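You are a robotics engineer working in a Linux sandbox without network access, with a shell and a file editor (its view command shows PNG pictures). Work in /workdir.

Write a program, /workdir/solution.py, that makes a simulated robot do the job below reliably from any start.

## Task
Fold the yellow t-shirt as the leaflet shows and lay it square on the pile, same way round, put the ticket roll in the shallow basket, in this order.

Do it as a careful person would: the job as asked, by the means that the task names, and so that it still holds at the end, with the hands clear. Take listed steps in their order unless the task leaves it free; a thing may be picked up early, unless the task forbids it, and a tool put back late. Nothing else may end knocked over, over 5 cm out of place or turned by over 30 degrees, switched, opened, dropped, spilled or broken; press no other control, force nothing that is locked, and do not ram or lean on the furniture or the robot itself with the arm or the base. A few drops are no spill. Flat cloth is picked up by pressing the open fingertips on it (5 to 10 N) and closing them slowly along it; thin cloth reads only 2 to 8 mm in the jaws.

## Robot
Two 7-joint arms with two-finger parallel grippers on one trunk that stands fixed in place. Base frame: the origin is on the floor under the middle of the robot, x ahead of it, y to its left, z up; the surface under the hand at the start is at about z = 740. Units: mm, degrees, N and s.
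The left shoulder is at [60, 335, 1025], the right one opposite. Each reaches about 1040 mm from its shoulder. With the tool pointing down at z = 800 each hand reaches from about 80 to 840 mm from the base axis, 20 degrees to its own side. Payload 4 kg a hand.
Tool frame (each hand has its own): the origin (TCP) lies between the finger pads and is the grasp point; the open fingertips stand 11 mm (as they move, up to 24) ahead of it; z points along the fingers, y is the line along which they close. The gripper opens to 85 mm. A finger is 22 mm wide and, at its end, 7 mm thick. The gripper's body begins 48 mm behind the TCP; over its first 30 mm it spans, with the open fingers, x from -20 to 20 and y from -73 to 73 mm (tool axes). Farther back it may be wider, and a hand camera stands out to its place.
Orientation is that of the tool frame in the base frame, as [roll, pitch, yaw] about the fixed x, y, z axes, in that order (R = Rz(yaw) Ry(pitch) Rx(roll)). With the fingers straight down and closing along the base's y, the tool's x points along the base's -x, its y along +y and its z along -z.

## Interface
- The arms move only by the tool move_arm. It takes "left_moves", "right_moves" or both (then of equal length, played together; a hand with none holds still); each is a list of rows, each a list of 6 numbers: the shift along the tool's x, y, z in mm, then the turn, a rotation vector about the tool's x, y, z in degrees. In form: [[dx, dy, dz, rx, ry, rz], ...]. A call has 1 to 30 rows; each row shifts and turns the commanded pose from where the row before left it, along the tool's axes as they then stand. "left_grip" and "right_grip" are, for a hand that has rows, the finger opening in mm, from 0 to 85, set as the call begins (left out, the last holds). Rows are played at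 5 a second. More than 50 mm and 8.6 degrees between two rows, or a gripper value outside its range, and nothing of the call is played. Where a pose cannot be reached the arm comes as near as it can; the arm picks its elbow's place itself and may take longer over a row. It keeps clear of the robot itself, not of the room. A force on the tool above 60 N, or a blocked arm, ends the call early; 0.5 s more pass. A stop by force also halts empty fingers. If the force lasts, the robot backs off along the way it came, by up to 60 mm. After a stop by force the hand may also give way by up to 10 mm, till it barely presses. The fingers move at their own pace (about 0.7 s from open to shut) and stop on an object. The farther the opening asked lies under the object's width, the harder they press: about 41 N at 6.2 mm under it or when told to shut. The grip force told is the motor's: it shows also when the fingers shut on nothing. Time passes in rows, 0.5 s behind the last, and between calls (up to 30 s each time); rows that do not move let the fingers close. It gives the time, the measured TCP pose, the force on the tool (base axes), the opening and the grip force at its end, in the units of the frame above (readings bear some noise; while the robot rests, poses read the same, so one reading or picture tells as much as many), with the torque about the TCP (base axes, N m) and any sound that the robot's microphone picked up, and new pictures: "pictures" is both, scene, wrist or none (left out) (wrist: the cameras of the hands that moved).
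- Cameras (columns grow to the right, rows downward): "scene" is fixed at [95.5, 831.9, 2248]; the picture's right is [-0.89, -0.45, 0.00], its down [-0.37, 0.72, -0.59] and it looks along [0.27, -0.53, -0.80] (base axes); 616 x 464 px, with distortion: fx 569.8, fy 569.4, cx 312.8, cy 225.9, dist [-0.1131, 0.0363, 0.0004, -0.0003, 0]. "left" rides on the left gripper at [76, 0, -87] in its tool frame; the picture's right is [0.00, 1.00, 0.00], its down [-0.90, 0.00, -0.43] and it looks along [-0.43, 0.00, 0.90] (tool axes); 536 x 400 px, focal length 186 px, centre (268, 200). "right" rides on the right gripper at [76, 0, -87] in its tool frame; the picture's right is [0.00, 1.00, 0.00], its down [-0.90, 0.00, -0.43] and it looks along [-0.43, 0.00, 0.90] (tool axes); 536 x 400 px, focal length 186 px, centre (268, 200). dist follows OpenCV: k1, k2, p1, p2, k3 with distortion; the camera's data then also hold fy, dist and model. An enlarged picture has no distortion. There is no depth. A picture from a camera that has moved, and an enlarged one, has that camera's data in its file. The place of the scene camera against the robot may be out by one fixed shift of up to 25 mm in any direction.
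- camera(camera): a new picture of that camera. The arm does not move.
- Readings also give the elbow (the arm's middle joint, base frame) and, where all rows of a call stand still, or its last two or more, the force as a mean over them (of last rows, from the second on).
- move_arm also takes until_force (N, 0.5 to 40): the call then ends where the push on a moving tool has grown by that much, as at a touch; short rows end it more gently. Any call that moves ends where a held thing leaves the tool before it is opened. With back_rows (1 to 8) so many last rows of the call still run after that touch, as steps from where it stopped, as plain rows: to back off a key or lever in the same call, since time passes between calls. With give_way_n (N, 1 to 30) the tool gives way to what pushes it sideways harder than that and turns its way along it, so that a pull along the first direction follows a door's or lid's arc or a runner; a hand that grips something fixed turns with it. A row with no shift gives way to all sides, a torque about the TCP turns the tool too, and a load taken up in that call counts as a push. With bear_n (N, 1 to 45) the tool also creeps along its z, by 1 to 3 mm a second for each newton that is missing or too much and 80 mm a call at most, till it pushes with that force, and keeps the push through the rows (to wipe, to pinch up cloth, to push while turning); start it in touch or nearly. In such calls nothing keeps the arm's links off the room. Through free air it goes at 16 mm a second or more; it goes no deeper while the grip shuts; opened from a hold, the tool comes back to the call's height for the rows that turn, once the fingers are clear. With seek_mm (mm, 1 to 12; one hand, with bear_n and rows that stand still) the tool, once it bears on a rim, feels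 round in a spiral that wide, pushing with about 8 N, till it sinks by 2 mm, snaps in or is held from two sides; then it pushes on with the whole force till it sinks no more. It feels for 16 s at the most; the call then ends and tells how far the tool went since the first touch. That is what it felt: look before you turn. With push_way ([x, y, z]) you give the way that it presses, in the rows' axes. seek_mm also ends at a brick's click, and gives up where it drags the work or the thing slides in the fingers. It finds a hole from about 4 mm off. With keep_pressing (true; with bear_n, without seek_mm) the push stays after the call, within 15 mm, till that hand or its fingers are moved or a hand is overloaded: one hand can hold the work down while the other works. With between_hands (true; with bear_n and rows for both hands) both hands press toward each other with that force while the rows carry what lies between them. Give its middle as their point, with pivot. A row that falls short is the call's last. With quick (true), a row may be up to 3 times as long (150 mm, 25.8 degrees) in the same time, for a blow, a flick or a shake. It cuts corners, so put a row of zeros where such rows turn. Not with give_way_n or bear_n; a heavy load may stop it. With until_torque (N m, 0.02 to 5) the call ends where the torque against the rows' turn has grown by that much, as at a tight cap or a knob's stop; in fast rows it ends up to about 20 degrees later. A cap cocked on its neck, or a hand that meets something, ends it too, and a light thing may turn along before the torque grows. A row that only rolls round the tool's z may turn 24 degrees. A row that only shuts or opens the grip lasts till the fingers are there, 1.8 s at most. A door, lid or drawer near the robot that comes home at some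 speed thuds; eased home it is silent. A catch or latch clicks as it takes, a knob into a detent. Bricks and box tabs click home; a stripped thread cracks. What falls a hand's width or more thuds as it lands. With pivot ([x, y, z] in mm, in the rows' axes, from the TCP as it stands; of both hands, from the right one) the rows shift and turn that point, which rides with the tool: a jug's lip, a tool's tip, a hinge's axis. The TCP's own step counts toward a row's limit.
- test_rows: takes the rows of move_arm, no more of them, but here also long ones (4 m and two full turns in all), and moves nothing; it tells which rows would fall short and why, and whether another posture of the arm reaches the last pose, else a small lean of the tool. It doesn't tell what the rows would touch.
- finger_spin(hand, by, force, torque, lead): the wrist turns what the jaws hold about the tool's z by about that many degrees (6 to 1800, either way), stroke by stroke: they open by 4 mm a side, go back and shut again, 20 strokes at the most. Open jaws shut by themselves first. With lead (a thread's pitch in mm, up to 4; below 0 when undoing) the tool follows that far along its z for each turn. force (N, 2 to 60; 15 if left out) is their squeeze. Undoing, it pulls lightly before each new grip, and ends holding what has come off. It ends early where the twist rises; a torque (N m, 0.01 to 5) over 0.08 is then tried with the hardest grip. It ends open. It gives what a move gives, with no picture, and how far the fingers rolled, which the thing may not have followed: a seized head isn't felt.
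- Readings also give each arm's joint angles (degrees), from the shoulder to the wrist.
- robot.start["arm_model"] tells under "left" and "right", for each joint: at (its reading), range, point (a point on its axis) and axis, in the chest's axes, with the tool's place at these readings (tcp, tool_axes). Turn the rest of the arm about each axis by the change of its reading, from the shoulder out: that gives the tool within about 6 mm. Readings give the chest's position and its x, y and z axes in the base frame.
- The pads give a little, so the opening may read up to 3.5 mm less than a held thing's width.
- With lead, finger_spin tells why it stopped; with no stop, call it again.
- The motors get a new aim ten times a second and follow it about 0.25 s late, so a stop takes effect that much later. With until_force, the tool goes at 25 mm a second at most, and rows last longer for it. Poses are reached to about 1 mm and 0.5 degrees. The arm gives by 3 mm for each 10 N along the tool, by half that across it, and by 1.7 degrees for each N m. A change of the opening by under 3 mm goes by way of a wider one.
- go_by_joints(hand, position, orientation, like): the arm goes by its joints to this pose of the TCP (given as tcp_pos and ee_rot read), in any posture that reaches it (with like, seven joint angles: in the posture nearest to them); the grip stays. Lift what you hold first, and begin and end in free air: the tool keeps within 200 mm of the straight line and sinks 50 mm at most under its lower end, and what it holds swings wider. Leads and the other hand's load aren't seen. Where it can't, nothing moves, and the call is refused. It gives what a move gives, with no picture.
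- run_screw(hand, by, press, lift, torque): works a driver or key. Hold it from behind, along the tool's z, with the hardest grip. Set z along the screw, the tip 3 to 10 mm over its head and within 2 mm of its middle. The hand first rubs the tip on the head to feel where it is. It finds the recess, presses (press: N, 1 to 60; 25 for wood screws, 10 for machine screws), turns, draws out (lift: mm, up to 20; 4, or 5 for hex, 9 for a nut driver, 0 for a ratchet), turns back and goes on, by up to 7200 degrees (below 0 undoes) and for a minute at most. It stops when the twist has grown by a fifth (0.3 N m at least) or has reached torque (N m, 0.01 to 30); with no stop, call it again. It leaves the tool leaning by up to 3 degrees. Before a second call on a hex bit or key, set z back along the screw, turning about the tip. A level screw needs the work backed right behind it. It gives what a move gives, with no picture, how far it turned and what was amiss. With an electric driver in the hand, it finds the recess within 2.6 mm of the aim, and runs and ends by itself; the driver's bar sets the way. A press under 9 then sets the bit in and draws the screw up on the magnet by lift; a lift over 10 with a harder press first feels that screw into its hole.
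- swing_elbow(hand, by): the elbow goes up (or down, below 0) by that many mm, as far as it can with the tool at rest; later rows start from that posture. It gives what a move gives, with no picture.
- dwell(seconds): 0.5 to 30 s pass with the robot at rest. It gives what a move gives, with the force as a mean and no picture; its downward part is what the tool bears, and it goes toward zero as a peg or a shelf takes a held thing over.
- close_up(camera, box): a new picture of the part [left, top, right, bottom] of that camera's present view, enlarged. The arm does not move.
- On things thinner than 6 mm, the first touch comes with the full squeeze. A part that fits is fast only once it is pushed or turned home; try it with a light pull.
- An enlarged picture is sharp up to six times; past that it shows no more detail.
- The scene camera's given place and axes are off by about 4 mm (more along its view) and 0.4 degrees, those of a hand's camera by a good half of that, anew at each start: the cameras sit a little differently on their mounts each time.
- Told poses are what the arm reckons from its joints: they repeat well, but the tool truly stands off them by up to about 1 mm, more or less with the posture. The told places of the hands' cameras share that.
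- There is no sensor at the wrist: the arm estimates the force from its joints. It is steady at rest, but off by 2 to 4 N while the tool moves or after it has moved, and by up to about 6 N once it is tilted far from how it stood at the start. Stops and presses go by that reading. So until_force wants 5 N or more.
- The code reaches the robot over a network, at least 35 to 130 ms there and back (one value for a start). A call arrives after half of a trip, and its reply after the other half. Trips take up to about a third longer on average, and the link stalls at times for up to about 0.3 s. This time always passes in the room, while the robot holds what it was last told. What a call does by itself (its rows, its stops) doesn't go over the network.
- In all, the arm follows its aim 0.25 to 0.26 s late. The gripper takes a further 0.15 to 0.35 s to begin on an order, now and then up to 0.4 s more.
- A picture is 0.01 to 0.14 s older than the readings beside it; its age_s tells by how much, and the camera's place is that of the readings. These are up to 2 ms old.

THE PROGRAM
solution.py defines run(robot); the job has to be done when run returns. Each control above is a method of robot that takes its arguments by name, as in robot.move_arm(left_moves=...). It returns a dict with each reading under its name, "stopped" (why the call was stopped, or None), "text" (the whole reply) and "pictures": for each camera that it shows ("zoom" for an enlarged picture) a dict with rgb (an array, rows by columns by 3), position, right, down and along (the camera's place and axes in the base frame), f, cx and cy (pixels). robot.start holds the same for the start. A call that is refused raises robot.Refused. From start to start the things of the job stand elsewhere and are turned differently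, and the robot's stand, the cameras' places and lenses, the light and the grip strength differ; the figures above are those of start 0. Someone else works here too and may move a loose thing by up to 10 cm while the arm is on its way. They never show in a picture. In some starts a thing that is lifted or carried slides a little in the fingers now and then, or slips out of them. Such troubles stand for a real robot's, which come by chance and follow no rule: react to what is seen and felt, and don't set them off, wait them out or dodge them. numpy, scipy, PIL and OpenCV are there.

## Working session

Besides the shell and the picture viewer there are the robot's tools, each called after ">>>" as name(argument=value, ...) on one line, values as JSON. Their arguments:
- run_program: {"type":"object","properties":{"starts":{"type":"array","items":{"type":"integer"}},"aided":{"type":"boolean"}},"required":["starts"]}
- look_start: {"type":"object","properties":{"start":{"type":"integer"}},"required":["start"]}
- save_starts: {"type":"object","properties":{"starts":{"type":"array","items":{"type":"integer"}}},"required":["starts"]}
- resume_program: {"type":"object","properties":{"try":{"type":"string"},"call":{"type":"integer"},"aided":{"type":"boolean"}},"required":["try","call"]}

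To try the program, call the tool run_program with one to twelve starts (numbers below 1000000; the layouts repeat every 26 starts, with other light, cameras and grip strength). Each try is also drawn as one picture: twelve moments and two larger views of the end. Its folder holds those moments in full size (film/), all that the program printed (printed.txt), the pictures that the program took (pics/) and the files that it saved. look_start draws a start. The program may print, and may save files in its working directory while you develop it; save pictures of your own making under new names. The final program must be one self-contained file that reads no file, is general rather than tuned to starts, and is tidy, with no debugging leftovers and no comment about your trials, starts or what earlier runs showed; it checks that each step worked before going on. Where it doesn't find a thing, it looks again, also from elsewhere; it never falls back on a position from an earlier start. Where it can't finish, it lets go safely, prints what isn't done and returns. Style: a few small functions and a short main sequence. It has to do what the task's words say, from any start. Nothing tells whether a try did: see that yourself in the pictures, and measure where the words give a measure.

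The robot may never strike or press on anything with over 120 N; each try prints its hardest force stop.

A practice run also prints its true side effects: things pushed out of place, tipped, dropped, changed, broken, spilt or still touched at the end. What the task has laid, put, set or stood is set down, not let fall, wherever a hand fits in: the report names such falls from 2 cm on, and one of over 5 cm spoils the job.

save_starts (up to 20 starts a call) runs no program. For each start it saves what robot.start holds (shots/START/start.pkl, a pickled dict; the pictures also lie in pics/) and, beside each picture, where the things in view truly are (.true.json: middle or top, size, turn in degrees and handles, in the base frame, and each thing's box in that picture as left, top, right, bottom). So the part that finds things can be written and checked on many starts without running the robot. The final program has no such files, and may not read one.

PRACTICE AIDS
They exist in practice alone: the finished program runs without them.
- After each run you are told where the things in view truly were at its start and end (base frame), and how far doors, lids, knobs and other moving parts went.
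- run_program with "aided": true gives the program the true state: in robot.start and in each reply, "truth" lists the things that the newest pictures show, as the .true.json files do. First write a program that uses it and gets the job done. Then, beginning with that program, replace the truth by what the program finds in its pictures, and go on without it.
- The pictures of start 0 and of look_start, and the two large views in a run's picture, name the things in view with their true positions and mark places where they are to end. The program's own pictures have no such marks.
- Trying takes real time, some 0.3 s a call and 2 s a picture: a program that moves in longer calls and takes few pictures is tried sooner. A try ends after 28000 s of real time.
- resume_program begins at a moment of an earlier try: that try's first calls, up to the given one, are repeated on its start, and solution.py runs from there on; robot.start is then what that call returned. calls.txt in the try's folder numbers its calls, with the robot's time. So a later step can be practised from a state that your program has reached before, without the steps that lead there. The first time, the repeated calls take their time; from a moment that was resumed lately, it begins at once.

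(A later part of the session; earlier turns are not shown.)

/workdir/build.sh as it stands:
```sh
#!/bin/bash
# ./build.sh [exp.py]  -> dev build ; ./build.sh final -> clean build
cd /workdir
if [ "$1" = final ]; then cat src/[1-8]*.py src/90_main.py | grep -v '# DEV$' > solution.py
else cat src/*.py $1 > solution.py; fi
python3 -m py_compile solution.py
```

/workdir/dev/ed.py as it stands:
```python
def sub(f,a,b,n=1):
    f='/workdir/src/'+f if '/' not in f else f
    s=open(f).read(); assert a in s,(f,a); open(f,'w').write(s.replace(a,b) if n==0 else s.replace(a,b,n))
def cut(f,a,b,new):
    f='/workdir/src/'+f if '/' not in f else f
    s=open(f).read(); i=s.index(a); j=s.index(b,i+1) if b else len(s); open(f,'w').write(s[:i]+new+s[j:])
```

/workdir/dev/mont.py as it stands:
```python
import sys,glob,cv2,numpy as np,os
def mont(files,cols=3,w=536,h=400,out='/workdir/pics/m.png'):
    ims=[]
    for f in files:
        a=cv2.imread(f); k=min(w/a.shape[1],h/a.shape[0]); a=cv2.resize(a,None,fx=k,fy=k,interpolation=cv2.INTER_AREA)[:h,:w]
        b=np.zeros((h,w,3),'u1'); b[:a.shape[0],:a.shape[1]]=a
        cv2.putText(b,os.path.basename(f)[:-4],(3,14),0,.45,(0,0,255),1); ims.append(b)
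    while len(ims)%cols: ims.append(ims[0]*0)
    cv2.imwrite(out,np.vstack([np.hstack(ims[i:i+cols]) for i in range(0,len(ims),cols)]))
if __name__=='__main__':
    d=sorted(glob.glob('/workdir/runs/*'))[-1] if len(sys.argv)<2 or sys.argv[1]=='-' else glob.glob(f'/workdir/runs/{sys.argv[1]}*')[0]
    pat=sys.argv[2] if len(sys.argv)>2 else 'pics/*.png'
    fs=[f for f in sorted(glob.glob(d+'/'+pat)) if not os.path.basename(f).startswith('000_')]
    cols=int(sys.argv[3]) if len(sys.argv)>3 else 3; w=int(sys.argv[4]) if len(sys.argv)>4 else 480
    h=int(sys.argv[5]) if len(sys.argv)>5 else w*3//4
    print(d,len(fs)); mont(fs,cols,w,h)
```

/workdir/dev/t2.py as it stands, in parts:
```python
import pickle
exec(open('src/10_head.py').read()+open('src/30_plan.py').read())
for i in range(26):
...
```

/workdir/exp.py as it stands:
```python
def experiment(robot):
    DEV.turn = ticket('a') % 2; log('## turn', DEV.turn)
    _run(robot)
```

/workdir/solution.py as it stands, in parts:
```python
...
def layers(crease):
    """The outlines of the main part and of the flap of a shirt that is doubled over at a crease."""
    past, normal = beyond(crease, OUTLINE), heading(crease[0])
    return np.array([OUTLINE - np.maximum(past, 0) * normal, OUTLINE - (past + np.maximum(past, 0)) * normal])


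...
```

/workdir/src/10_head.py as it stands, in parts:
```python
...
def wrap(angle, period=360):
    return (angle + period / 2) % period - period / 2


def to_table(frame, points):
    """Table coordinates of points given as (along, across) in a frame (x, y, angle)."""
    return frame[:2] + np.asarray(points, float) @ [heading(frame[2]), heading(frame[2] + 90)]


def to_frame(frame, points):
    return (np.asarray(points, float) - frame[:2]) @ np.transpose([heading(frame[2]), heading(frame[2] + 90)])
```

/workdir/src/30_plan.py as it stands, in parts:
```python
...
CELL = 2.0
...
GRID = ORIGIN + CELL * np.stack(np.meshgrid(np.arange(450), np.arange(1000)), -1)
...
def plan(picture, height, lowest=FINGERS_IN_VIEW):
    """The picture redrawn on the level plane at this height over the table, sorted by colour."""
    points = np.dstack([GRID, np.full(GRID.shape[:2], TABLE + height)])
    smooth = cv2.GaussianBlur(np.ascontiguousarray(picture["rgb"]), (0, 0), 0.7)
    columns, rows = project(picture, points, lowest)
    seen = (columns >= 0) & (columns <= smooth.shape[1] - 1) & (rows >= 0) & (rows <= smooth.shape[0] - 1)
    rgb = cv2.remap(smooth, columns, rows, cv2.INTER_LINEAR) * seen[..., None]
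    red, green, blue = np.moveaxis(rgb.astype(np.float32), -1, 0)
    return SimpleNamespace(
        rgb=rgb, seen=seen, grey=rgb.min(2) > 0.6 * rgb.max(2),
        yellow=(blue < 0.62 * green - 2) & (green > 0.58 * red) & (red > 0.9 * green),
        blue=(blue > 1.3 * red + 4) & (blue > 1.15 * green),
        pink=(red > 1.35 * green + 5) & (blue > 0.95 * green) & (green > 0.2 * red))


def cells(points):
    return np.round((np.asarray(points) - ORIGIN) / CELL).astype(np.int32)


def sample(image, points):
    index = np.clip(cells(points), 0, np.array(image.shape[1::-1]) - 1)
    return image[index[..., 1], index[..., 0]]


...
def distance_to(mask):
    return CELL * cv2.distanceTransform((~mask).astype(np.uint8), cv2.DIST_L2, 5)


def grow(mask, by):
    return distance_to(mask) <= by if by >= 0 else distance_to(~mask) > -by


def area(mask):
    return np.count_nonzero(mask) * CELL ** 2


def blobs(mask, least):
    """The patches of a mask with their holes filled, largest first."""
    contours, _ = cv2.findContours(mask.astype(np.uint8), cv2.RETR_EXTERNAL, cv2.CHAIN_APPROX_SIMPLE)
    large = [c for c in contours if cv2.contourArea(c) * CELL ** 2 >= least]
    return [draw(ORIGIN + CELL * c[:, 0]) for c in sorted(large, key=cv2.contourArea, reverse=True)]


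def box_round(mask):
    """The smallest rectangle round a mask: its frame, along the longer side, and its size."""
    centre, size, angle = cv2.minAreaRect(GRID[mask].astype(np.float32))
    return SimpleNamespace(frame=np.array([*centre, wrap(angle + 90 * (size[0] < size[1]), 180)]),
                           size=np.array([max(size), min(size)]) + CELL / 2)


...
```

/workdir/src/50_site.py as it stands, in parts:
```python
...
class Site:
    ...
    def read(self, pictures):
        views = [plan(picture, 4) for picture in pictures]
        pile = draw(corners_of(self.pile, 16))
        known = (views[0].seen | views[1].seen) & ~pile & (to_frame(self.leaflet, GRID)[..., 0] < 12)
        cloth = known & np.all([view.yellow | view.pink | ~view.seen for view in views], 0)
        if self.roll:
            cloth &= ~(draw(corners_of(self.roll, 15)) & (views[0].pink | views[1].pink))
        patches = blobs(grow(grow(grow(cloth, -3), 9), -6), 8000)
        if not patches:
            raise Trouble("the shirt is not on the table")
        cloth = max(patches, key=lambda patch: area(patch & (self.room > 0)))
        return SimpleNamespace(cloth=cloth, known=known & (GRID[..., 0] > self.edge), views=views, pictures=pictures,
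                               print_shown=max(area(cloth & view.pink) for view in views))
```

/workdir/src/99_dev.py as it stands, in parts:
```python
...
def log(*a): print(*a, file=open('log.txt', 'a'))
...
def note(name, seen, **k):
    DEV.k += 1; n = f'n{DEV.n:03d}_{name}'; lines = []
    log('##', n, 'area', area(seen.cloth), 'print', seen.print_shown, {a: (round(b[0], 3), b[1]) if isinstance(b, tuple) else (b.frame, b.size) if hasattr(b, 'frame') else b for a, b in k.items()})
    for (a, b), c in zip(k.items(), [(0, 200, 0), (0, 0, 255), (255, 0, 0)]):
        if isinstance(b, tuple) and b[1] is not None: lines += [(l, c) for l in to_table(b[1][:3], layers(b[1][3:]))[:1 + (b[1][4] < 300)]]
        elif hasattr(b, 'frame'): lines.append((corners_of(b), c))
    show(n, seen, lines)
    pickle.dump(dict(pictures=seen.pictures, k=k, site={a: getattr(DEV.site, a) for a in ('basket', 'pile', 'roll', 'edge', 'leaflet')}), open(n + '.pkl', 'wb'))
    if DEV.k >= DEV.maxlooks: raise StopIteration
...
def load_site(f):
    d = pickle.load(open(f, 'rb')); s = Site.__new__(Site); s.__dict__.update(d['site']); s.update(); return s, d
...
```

View /workdir/pics/m.png

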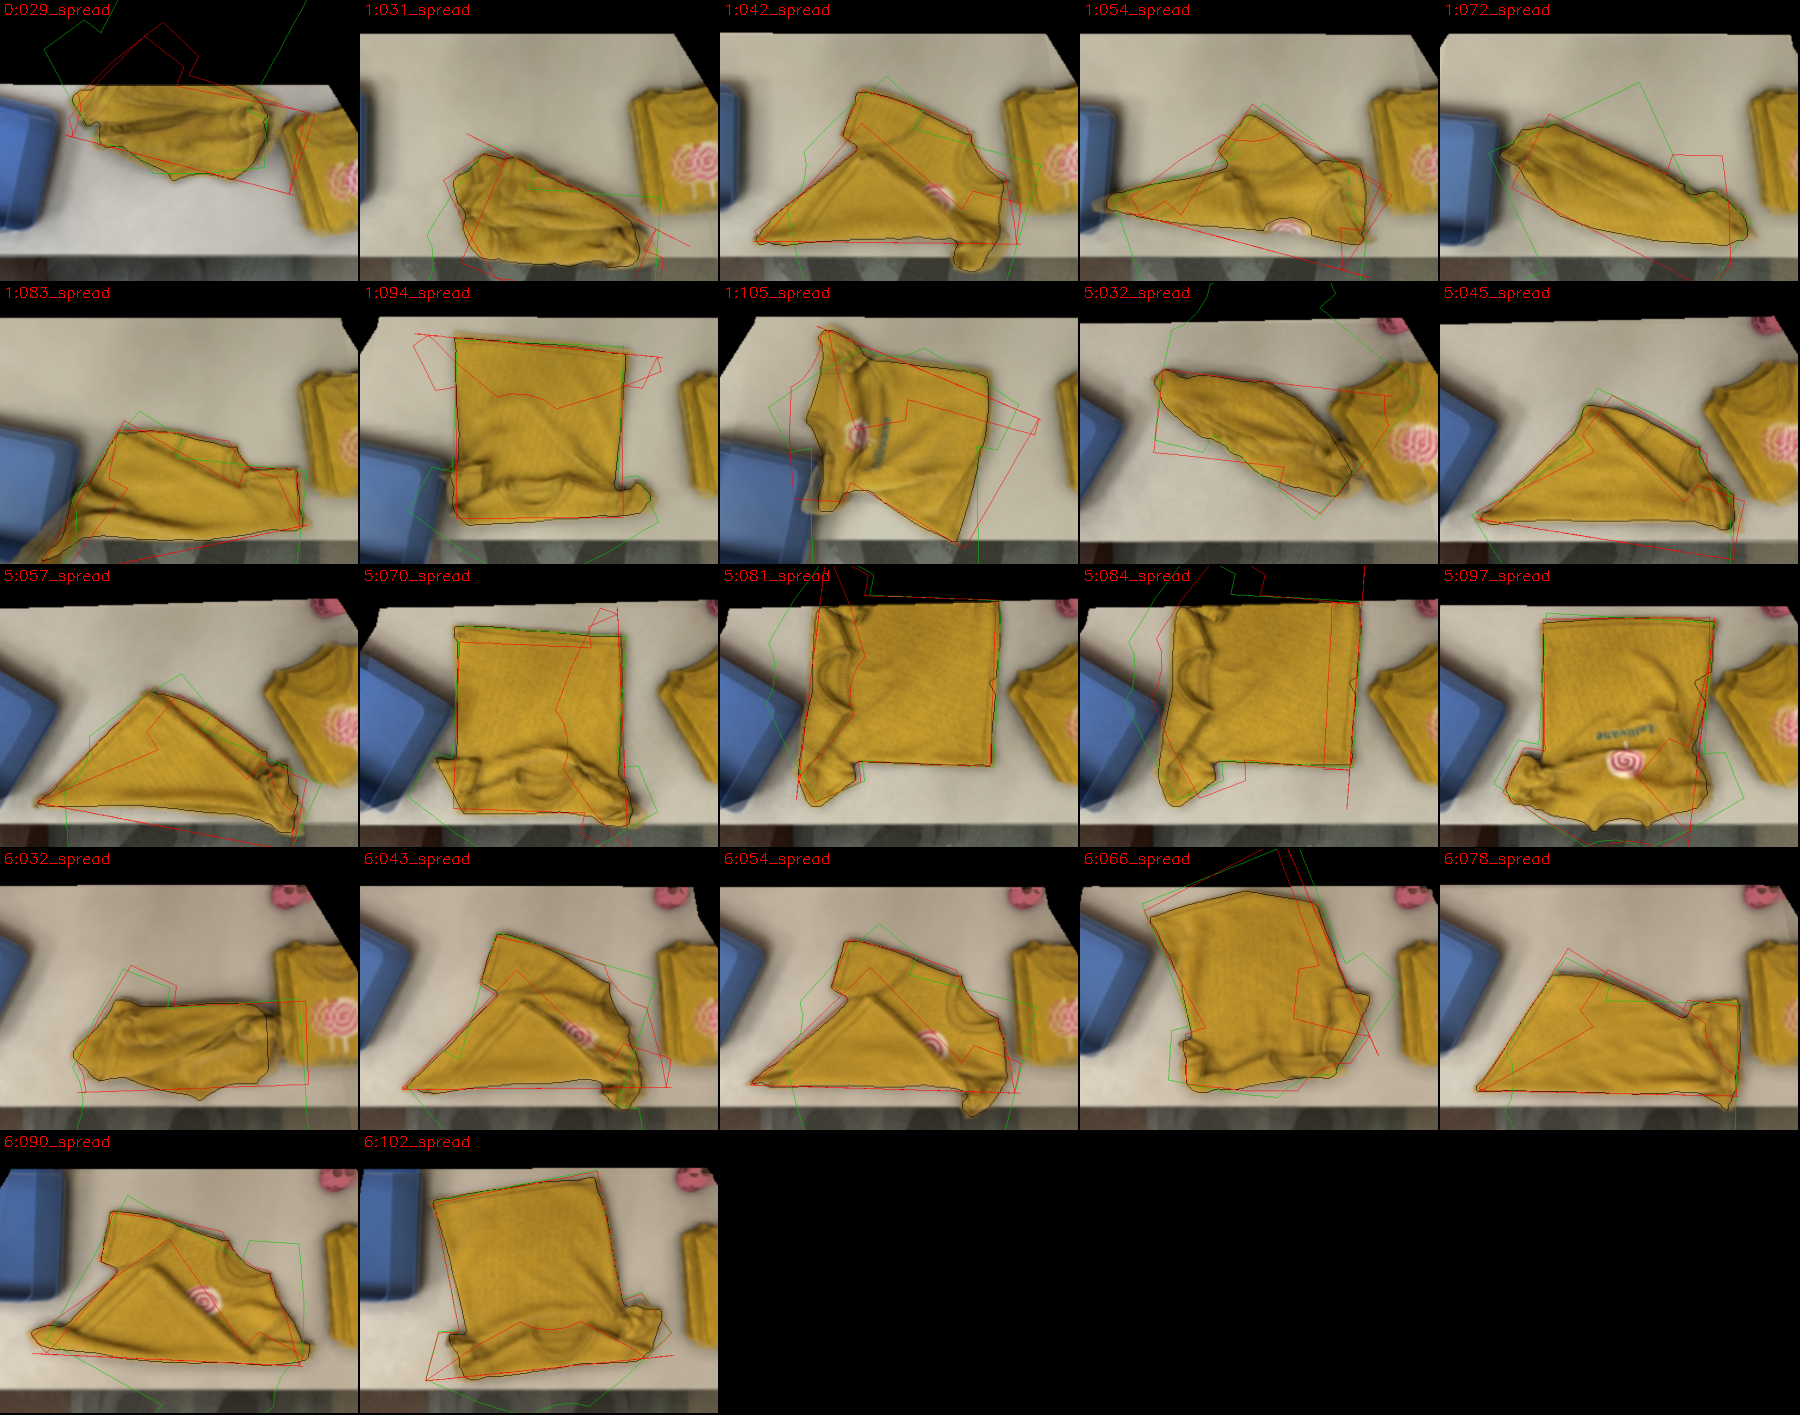

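View /workdir/runs/010_start5/film.png

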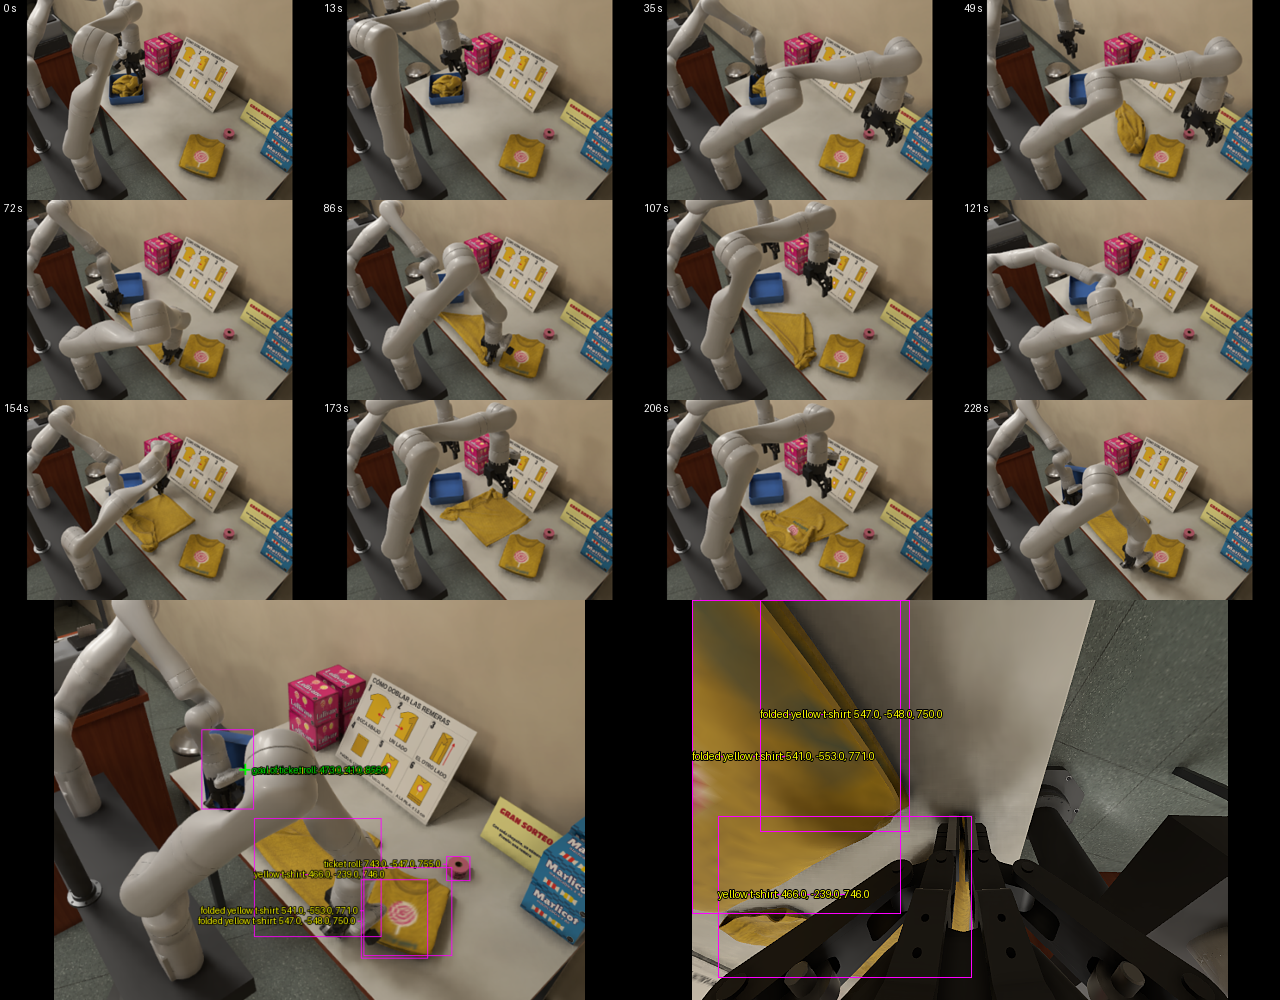

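View /workdir/runs/010_start0/film.png

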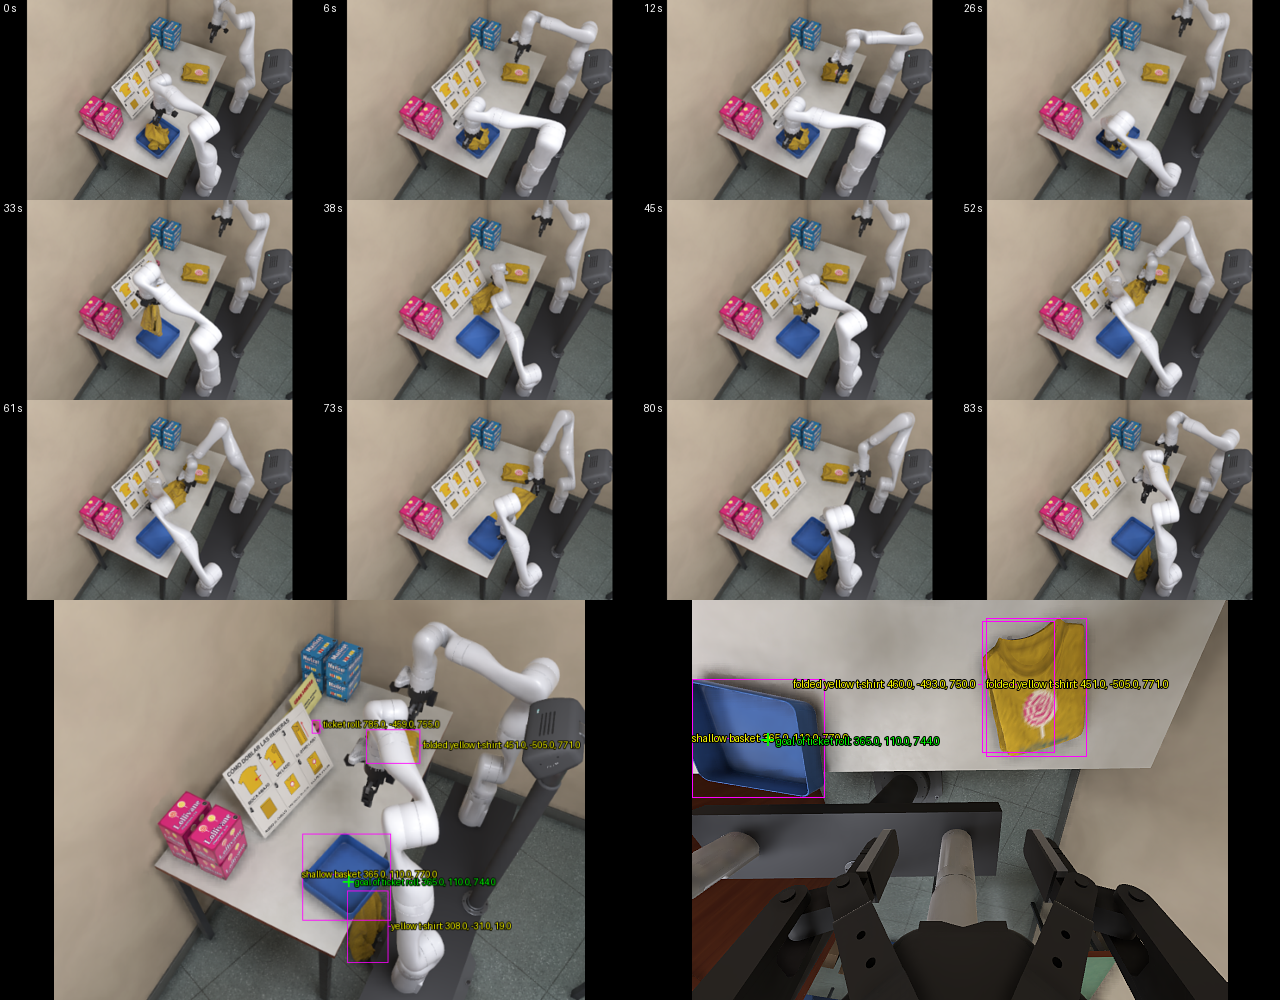

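```bash
cd /workdir && cat > lg <<'E'
#!/bin/bash
# lg run from to
sed -n "/^$2 /,/^$3 /p" /workdir/runs/$1/log.txt | sed 's/array//g; s/  */ /g; s/\[ /[/g; s/the force on the tool//; s/\.0\([],]\)/\1/g; s/, /,/g; s/!! stops so far.*//; s/[a-z_]*>\([a-z_]*>[a-z_]*\)/\1/' | cut -c1-${4:-190}
E
chmod +x lg; ./lg 010_start5 71 78; ./lg 010_start5 98 104; ./lg 010_start0 33 39; python3 dev/mont.py 010_start19 'pics/*.png' 3 400; cp pics/m.png pics/m2.png;  python3 dev/mont.py 010_start8 'pics/*.png' 3 400
```

```text
71 [1338|145.7] pinch>press l[383 -74 785][88 0 0] F[0 0 0] w36.7 r[673 -63 780][88 0 0] F[1 0 -2] w36.0 
72 [1361|147.7] pinch>press l[384 -74 767][88 1 0] F[-1 1 7] w36.4 r[675 -62 765][88 0 0] F[1 0 8] w36.4 
 truth [[698,-52,741],[677,-365,753],[342,-334,741],[442,-88,763]] [428,-227,746] 0.7 782.0
73 [1450|154] pinch>grip l[384 -76 769][88 1 0] F[1 1 9] w6.1 r[676 -62 767][88 0 0] F[1 0 11] w7.2 
 truth [[686,-51,741],[677,-365,753],[342,-332,741],[430,-85,768]] [429,-225,746] 0.68 782.0
74 [1472|155.7] lift_and_lay>carry l[387 -70 875][88 0 -9] F[0 0 0] w4.7 r[670 -66 870][88 0 9] F[1 0 -1] w3.6 
 truth [[676,-50,839],[679,-321,753],[347,-291,741],[438,-89,860]] [431,-187,778] 0.58 885.0
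75 [1557|163.5] lift_and_lay>carry l[607 -97 882][-4 0 -9] F[0 0 -1] w4.7 r[608 -390 877][-5 0 9] F[1 2 -1] w3.6 
 truth [[617,-392,843],[430,-402,742],[332,-84,745],[586,-149,864]] [529,-147,762] 0.51 892.0
76 [1586|165.8] lift_and_lay>carry l[745 -91 770][-4 12 -18] F[-2 0 3] w4.7 r[750 -390 769][-5 0 9] F[0 0 4] w3.6 
 truth [[758,-394,741],[442,-399,745],[371,-68,747],[726,-142,768]] [597,-137,746] 0.75 778.0
77 [1613|168.6] release>grip l[744 -91 774][-4 12 -18] F[-2 0 0] w35.6 r[749 -391 769][-5 0 9] F[1 1 0] w36.4 
 truth [[757,-411,741],[442,-399,745],[372,-68,747],[723,-156,762]] [598,-138,746] 0.76 783.0
78 [1620|170.1] lift_and_lay>release l[736 -92 869][-4 12 -18] F[0 -1 1] w35.6 r[741 -390 863][-5 0 9] F[1 0 -1] w36.4 
98 [1915|210.8] pinch>press l[385 -70 784][-46 -1 0] F[0 0 -1] w36.0 r[698 -425 784][-48 1 0] F[0 1 0] w36.4 
 truth [[708,-434,754],[707,-125,742],[401,-52,747],[388,-357,741]] [345,-262,742] 0.78 780.0
99 [1923|211.7] pinch>press l[385 -70 765][-46 0 0] F[-1 1 7] w36.0 r[699 -426 765][-48 1 0] F[1 1 1] w36.7 
 truth [[707,-431,752],[707,-125,742],[401,-50,741],[388,-357,741]] [345,-262,742] 0.78 780.0
100 [1933|212.5] pinch>press l[385 -70 765][-46 0 0] F[-1 1 7] w36.0 r[700 -426 765][-48 1 0] F[0 1 4] w36.7 
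 truth [[708,-431,752],[707,-125,742],[401,-50,741],[388,-357,741]] [345,-262,742] 0.78 780.0
101 [2007|218.8] pinch>grip l[386 -71 766][-46 0 0] F[1 1 9] w4.7 r[701 -426 766][-48 1 0] F[1 1 8] w3.6 
 truth [[705,-430,758],[709,-128,742],[392,-61,741],[394,-362,741]] [345,-262,742] 0.75 779.0
102 [2032|220.8] lift_and_lay>carry l[388 -69 873][-46 -1 -9] F[0 -1 0] w4.3 r[694 -425 873][-48 1 9] F[1 1 -1] w3.2 
 truth [[698,-429,864],[664,-175,742],[394,-64,840],[424,-337,741]] [363,-230,742] 0.54 872.0
103 [2050|222.6] lift_and_lay>pull_taut l[370 -48 874][-46 -1 -9] F[2 -2 2] w4.3 r[713 -446 873][-48 1 9] F[0 2 -2] w3.2 
 truth [[717,-450,864],[629,-202,742],[376,-43,841],[444,-323,741]] [363,-213,742] 0.46 873.0
104 [2108|228.3] lift_and_lay>carry l[377 -6 769][-87 0 -9] F[0 0 2] w4.3 r[381 -501 766][-89 1 9] F[4 2 4] w3.2 !! the left wrist leant on something,up to 6 N
33 [460|60.8] pinch>grip l[577 -27 766][-58 0 0] F[0 -1 7] w2.7 r[437 -304 766][2 0 0] F[-1 -1 12] w4.2 
 truth [[572,-19,746],[581,-115,770],[533,-316,759],[507,-80,741]] [433,-269,742] 0.39 796.0
34 [483|62.1] lift_and_lay>carry l[574 -24 875][-59 0 -9] F[2 2 0] w2.3 r[437 -304 872][2 0 9] F[-2 0 0] w4.2 
 truth [[569,-20,853],[566,-110,802],[511,-300,779],[446,-107,746]] [436,-297,810] 0.31 868.0
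35 [539|67] lift_and_lay>pull_taut l[615 54 876][-59 0 -9] F[0 -5 0] w2.7 r[396 -386 874][3 0 9] F[3 4 0] w3.0 stopped in row 22 (left hand):  changed by as much as was asked; the commanded 
 truth [[610,58,854],[638,-101,749],[517,-362,753],[474,-152,746]] [405,-353,822] 0.34 869.0
36 [612|73.3] lift_and_lay>carry l[293 71 776][-39 1 -10] F[4 -5 22] w2.3 r[227 -382 768][21 -12 15] F[1 4 2] w3.0 
 truth [[287,73,755],[470,-40,742],[402,-362,752],[426,-168,743]] [242,-351,728] 0.47 818.0
37 [669|77.4] release>grip l[289 77 771][-39 0 -9] F[0 0 10] w36.1 r[229 -382 774][21 -12 15] F[1 1 1] w36.1 
 truth [[278,65,745],[288,-98,656],[299,-2,401],[286,-59,546]] [250,100,462] 0.11 814.0
38 [701|79.6] lift_and_lay>release l[265 76 864][-39 0 -9] F[2 0 0] w35.7 r[206 -380 869][21 -12 15] F[1 -1 0] w36.1 
 truth [[396,-282,2],[229,-117,2],[328,57,1],[318,-51,1]] [248,102,40] 0.33 80.0
39 [726|82.4] spread_out>look l[346 -5 1112][1 0 0] F[1 0 1] w85.1 r[346 -342 1114][-1 0 0] F[-1 1 0] w85.1 
/workdir/runs/010_start19 8
/workdir/runs/010_start8 8
```

```bash
cd /workdir && python3 - <<'E'
import sys; sys.path.insert(0,'dev')
from mont import mont
import glob
g=lambda s,n: glob.glob(f'runs/010_start{s}/pics/{n:03d}*.png')[0]
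mont([g(1,16),g(1,31),g(1,42),g(1,93),g(5,80),g(5,96),g(6,102),sorted(glob.glob('runs/010_start19/pics/*.png'))[4],sorted(glob.glob('runs/010_start8/pics/*.png'))[4]],3,600,448)
E
```

```text
Traceback (most recent call last):
  File "<stdin>", line 5, in <module>
  File "<stdin>", line 4, in <lambda>
IndexError: list index out of range
```

View /workdir/pics/m.png

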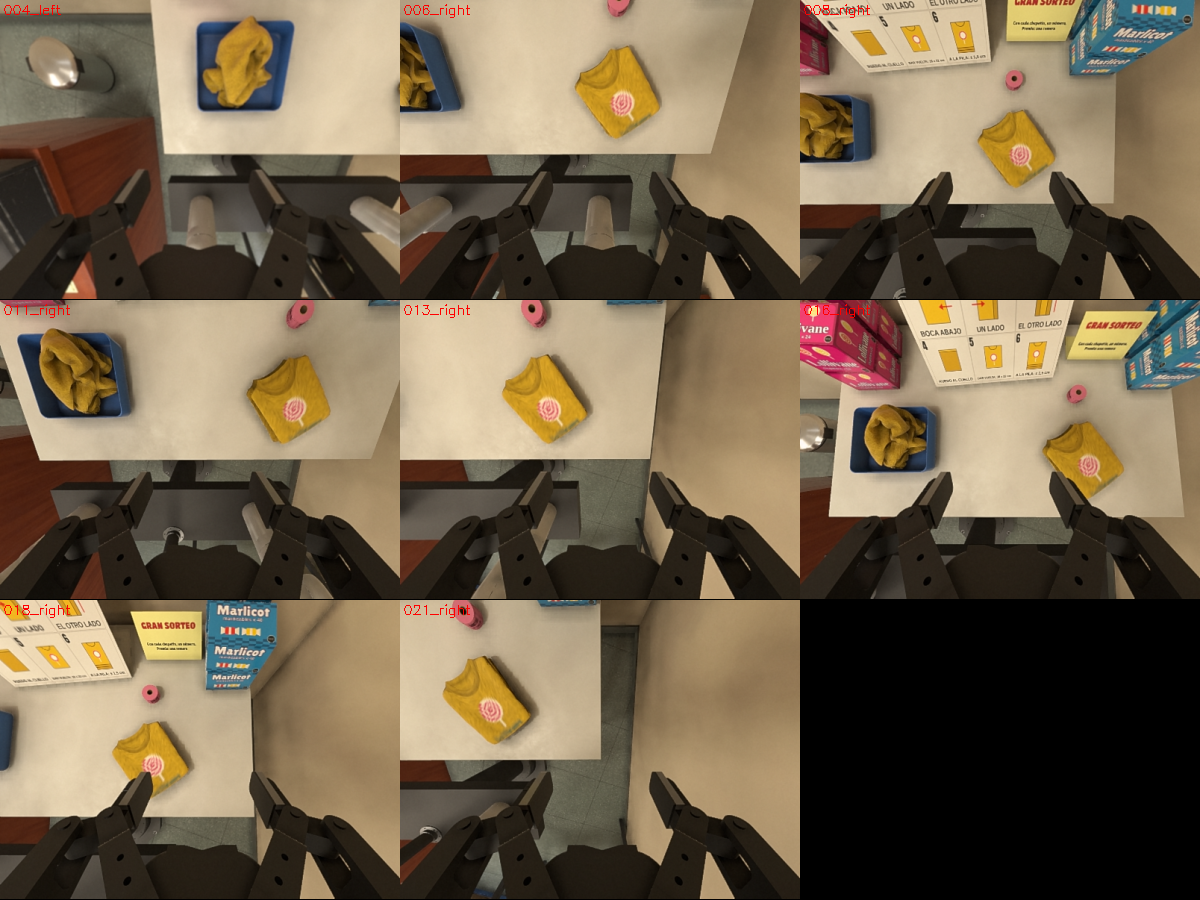

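```bash
cd /workdir && python3 - <<'E'
import sys; sys.path[:0]=['dev','.']
from mont import mont
import glob,pickle,cv2,json,numpy as np,solution as S
fs=[]
for s,n,k in [(1,31,1),(1,42,1),(1,94,0),(5,70,1),(5,81,0),(5,97,0),(6,102,1),(5,32,1)]:
    p=pickle.load(open(glob.glob(f'runs/010_start{s}/n{n:03d}*.pkl')[0],'rb'))['pictures'][k]; f=f'/tmp/s{s}_{n}.png'
    im=p['rgb'][:,:,::-1]; cv2.imwrite(f,cv2.resize(im,None,fx=2,fy=2,interpolation=cv2.INTER_CUBIC)); fs.append(f)
fs=[sorted(glob.glob('runs/010_start1/pics/*zoom*.png'))[1]]+fs
mont(fs,3,620,463)
for s in (19,8,1,0):
    f=sorted(glob.glob(f'runs/010_start{s}/pics/00[1-9]*right.png'))[0]; p=json.load(open(f[:-4]+'.json')); p['rgb']=cv2.imread(f)[:,:,::-1]
    if s==19: print(list(p))
    try:
        v=S.plan(p,36); b=S.blobs(S.grow(S.grow(v.yellow,4),-4),28000)[0]; c=v.rgb[S.grow(b,-8)&~v.yellow].astype(float); c=c[np.argsort(c[:,1]/c[:,0])]
        print(s,S.box_round(b).size,S.area(b&v.pink),c[[20,100,300,600]].tolist(),np.median(v.rgb[S.grow(b,50)&~S.grow(b,30)],0),np.median(v.rgb[b],0))
    except Exception as e: print(repr(e))
E
```

```text
['position', 'right', 'down', 'along', 'f', 'cx', 'cy', 'age_s', 'rgb']
19 [219.8 183.3] 108.0 [[191.0, 102.0, 98.0], [194.0, 112.0, 104.0], [198.0, 124.0, 111.0], [207.0, 141.0, 122.0]] [169. 150. 126.] [167. 120.  26.]
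8 [219.1 184.9] 52.0 [[213.0, 117.0, 110.0], [216.0, 128.0, 115.0], [228.0, 148.0, 129.0], [239.0, 169.0, 145.0]] [208. 188. 155.] [199. 148.  33.]
1 [212.6 181.3] 884.0 [[218.0, 132.0, 125.0], [223.0, 144.0, 141.0], [227.0, 159.0, 150.0], [243.0, 186.0, 171.0]] [196. 189. 165.] [196. 156.  39.]
0 [214.4 182.4] 1540.0 [[211.0, 132.0, 125.0], [217.0, 145.0, 149.0], [222.0, 156.0, 157.0], [223.0, 166.0, 161.0]] [182. 176. 163.] [181. 144.  41.]
```

View /workdir/pics/m.png

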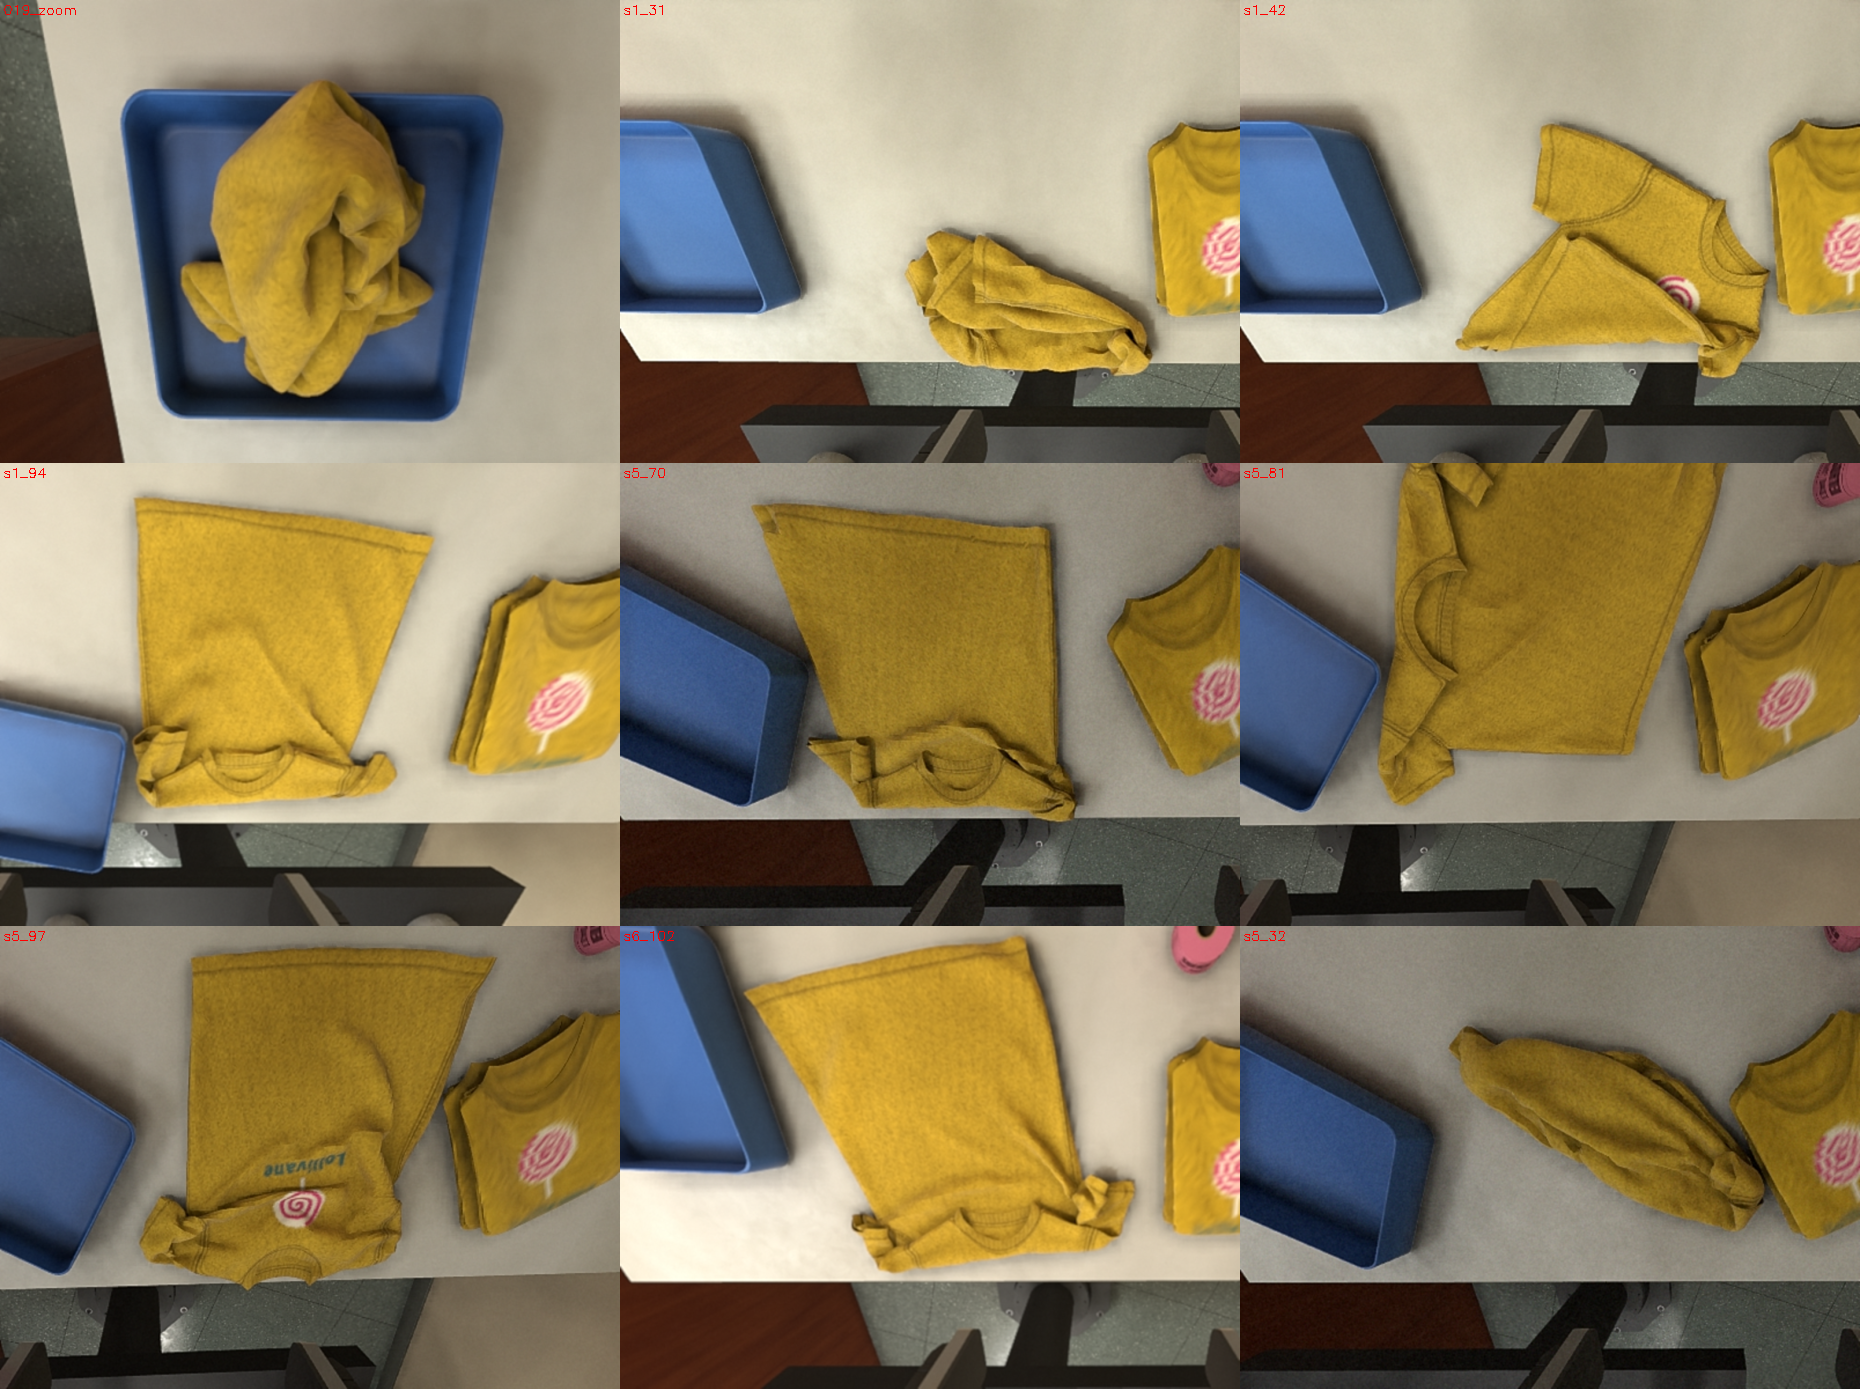

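```bash
cd /workdir && cp -r src /tmp/src_v1 && python3 - <<'E'
import sys; sys.path.insert(0,'dev')
from ed import *
cut('30_plan.py','    red, green, blue = np.moveaxis','def cells','''    grey = rgb.min(2) > 0.6 * rgb.max(2)
    white = np.percentile(rgb[grey][::7], 75, axis=0) if grey.sum() > 500 else np.full(3, 180)
    red, green, blue = np.moveaxis(rgb * (180 / white).astype(np.float32), -1, 0)
    return SimpleNamespace(
        rgb=rgb, seen=seen, grey=grey,
        yellow=(blue < 0.66 * green - 2) & (green > 0.6 * red) & (red > 0.9 * green),
        blue=(blue > 1.45 * red + 4) & (blue > 1.2 * green),
        pink=(red > 1.27 * green + 5) & (blue > 0.97 * green) & (green > 0.2 * red))


''')
sub('30_plan.py','return CELL * cv2.distanceTransform((~mask).astype(np.uint8), cv2.DIST_L2, 5)','return CELL * np.minimum(cv2.distanceTransform((~mask).astype(np.uint8), cv2.DIST_L2, 5), 1e4)')
sub('30_plan.py','def grow(','''def outside_of(mask):
    """The distance to a mask's rim, negative within it."""
    return distance_to(mask) - distance_to(~mask)


def grow(''')
E
cat > src/40_shirt.py <<'E'
# ---------------------------------------------------------------- the shirt's shape
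# Points of the shirt are (along, across), from the middle of the collar toward the hem.

LENGTH, HALF_BODY = 424, 153
HALF_OUTLINE = np.array([(15, 0), (11, 32), (0, 55), (44, 138), (106, 230), (188, 190), (182, 152), (LENGTH, HALF_BODY)])
MIDDLE = np.array([210.0, 0.0])


def dotted(corners):
    return np.vstack([np.linspace(a, b, int(np.linalg.norm(np.subtract(b, a)) // 12) + 1, endpoint=False)
                      for a, b in zip(corners, corners[1:])])


OUTLINE = dotted(np.vstack([HALF_OUTLINE, HALF_OUTLINE[::-1] * [1, -1]]))
HEM_PART = OUTLINE[OUTLINE[:, 0] > LENGTH - 140]
SHOULDERS = OUTLINE[OUTLINE[:, 0] < 50]


def misfit(seen, frame, points):
    """The mean distance of points of the outline from the rim of the cloth, as far as that can be seen."""
    points = to_table(frame, points)
    return np.where(sample(seen.known, points), np.minimum(abs(sample(seen.outside, points)), 25), 7).mean()


def fit(seen, frame, points):
    """Shift and turn a frame until these points of the outline lie on the rim. Gives the misfit and the frame."""
    best, pivot = misfit(seen, frame, points), points.mean(0)
    for size in (12, 6, 3, 1.5, 0.7):
        for _ in range(12):
            trials = frame + np.vstack([np.eye(3), -np.eye(3)]) * size * [1, 1, 0.4]
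            trials[:, :2] += to_table(frame, pivot) - [to_table(trial, pivot) for trial in trials]
            misfits = [misfit(seen, trial, points) for trial in trials]
            if min(misfits) >= best:
                break
            best, frame = min(misfits), trials[np.argmin(misfits)]
    return best, frame


def fit_hem(seen):
    """The part of the rim that looks most like the hem with its two square corners: its misfit and the shirt's frame."""
    rim = GRID[seen.cloth & (seen.outside > -3)]
    guesses = []
    for angle in range(-180, 180, 6):
        local = to_frame(np.array([0, 0, angle]), rim)
        guesses += [np.r_[to_table(np.array([0, 0, angle]), (local[:, 0].max() - 6 - LENGTH, across)), angle]
                    for across in np.arange(local[:, 1].min(), local[:, 1].max(), 15)]
    guesses.sort(key=lambda frame: misfit(seen, frame, HEM_PART))
    return min((fit(seen, frame, HEM_PART) for frame in guesses[:12]), key=lambda result: result[0])


E
python3 - <<'E'
import sys; sys.path.insert(0,'dev')
from ed import *
sub('50_site.py','return SimpleNamespace(cloth=cloth, ','return SimpleNamespace(cloth=cloth, outside=outside_of(cloth), ')
sub('99_dev.py',"lines += [(l, c) for l in to_table(b[1][:3], layers(b[1][3:]))[:1 + (b[1][4] < 300)]]","lines += [(to_table(b[1], OUTLINE), c)]")
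E
./build.sh; cat > dev/t5.py <<'E'
import sys,glob,os,time; sys.path[:0]=['/workdir','/workdir/dev']
import numpy as np, solution as S
os.makedirs('/tmp/o',exist_ok=True); os.chdir('/tmp/o')
for f in sorted(glob.glob(f'/workdir/runs/{sys.argv[1]}*/n*spread.pkl')):
    site,d=S.load_site(f); seen=site.read(d['pictures']); t=time.time(); m,fr=S.fit_hem(seen); t=time.time()-t
    # runner-up from other directions
    rim=S.GRID[seen.cloth&(seen.outside>-3)]; g=[]
    for a in range(-180,180,6):
        if abs(S.wrap(a-fr[2]))<45: continue
        l=S.to_frame(np.array([0,0,a]),rim); g+=[np.r_[S.to_table(np.array([0,0,a]),(l[:,0].max()-6-424,c)),a] for c in np.arange(l[:,1].min(),l[:,1].max(),15)]
    g.sort(key=lambda q:S.misfit(seen,q,S.HEM_PART)); m2=min(S.fit(seen,q,S.HEM_PART)[0] for q in g[:8])
    print(f[14:-4],round(m,1),fr,'next',round(m2,1),'shoulders',round(S.misfit(seen,fr,S.SHOULDERS),1),'all',round(S.misfit(seen,fr,S.OUTLINE),1),'print',seen.print_shown,round(t,2))
E
python3 dev/t5.py 010
```

```text
010_start0/n029_spread 6.3 [328.8   1.6 -44.4] next 6.6 shoulders 20.0 all 13.7 print 0.0 0.14
010_start1/n031_spread 6.5 [ 435.3 -333.6  110.4] next 6.7 shoulders 11.3 all 10.9 print 0.0 0.14
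010_start1/n042_spread 6.2 [ 510.4 -184.3  133.8] next 6.6 shoulders 16.4 all 9.9 print 608.0 0.17
010_start1/n054_spread 6.1 [346.6 219.9 -96. ] next 7.3 shoulders 15.4 all 11.8 print 0.0 0.17
010_start1/n072_spread 7.1 [ 444.4  226.9 -121.2] next 7.6 shoulders 18.9 all 12.7 print 0.0 0.18
010_start1/n083_spread 6.4 [580.8 -49.6 159.3] next 6.5 shoulders 25.0 all 16.5 print 0.0 0.2
010_start1/n094_spread 4.3 [216.   68.8  -4.8] next 5.1 shoulders 7.0 all 9.1 print 0.0 0.22
010_start1/n105_spread 6.6 [502.5 340.8 -99. ] next 8.0 shoulders 25.0 all 14.5 print 732.0 0.21
010_start5/n032_spread 8.5 [ 544.5  -50.7 -109.2] next 8.9 shoulders 21.3 all 13.9 print 0.0 0.13
010_start5/n045_spread 6.4 [ 636.2 -131.4 -144.3] next 6.4 shoulders 25.0 all 15.9 print 0.0 0.19
010_start5/n057_spread 6.1 [ 559.7 -427.2  134.1] next 6.8 shoulders 17.2 all 11.5 print 0.0 0.18
010_start5/n070_spread 3.7 [ 265.8 -190.5   -4.5] next 6.1 shoulders 7.0 all 9.1 print 0.0 0.22
010_start5/n081_spread 4.0 [616.9  12.3 -93.6] next 6.9 shoulders 23.8 all 9.7 print 0.0 0.21
010_start5/n084_spread 4.2 [621.1  11.8 -94.2] next 6.9 shoulders 23.1 all 9.9 print 0.0 0.21
010_start5/n097_spread 4.3 [ 290.9 -271.1   -0. ] next 6.9 shoulders 7.0 all 9.1 print 1428.0 0.19
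010_start6/n032_spread 6.9 [452.1 200.9 -94.5] next 6.9 shoulders 20.0 all 12.7 print 0.0 0.16
010_start6/n043_spread 6.4 [ 648.9 -197.2  138.3] next 6.7 shoulders 18.8 all 11.8 print 764.0 0.2
010_start6/n054_spread 6.3 [ 626.4  155.7 -125.1] next 6.5 shoulders 23.3 all 13.2 print 628.0 0.2
010_start6/n066_spread 6.3 [370.4 -48.1  14.7] next 8.3 shoulders 11.3 all 11.3 print 0.0 0.13
010_start6/n078_spread 6.4 [ 656.2 -122.9  141.3] next 7.0 shoulders 23.3 all 13.4 print 0.0 0.11
010_start6/n090_spread 7.0 [ 659.1  208.2 -174. ] next 7.4 shoulders 22.4 all 17.3 print 944.0 0.25
010_start6/n102_spread 4.6 [343.7  -4.    7.5] next 7.4 shoulders 8.2 all 9.4 print 0.0 0.14
```

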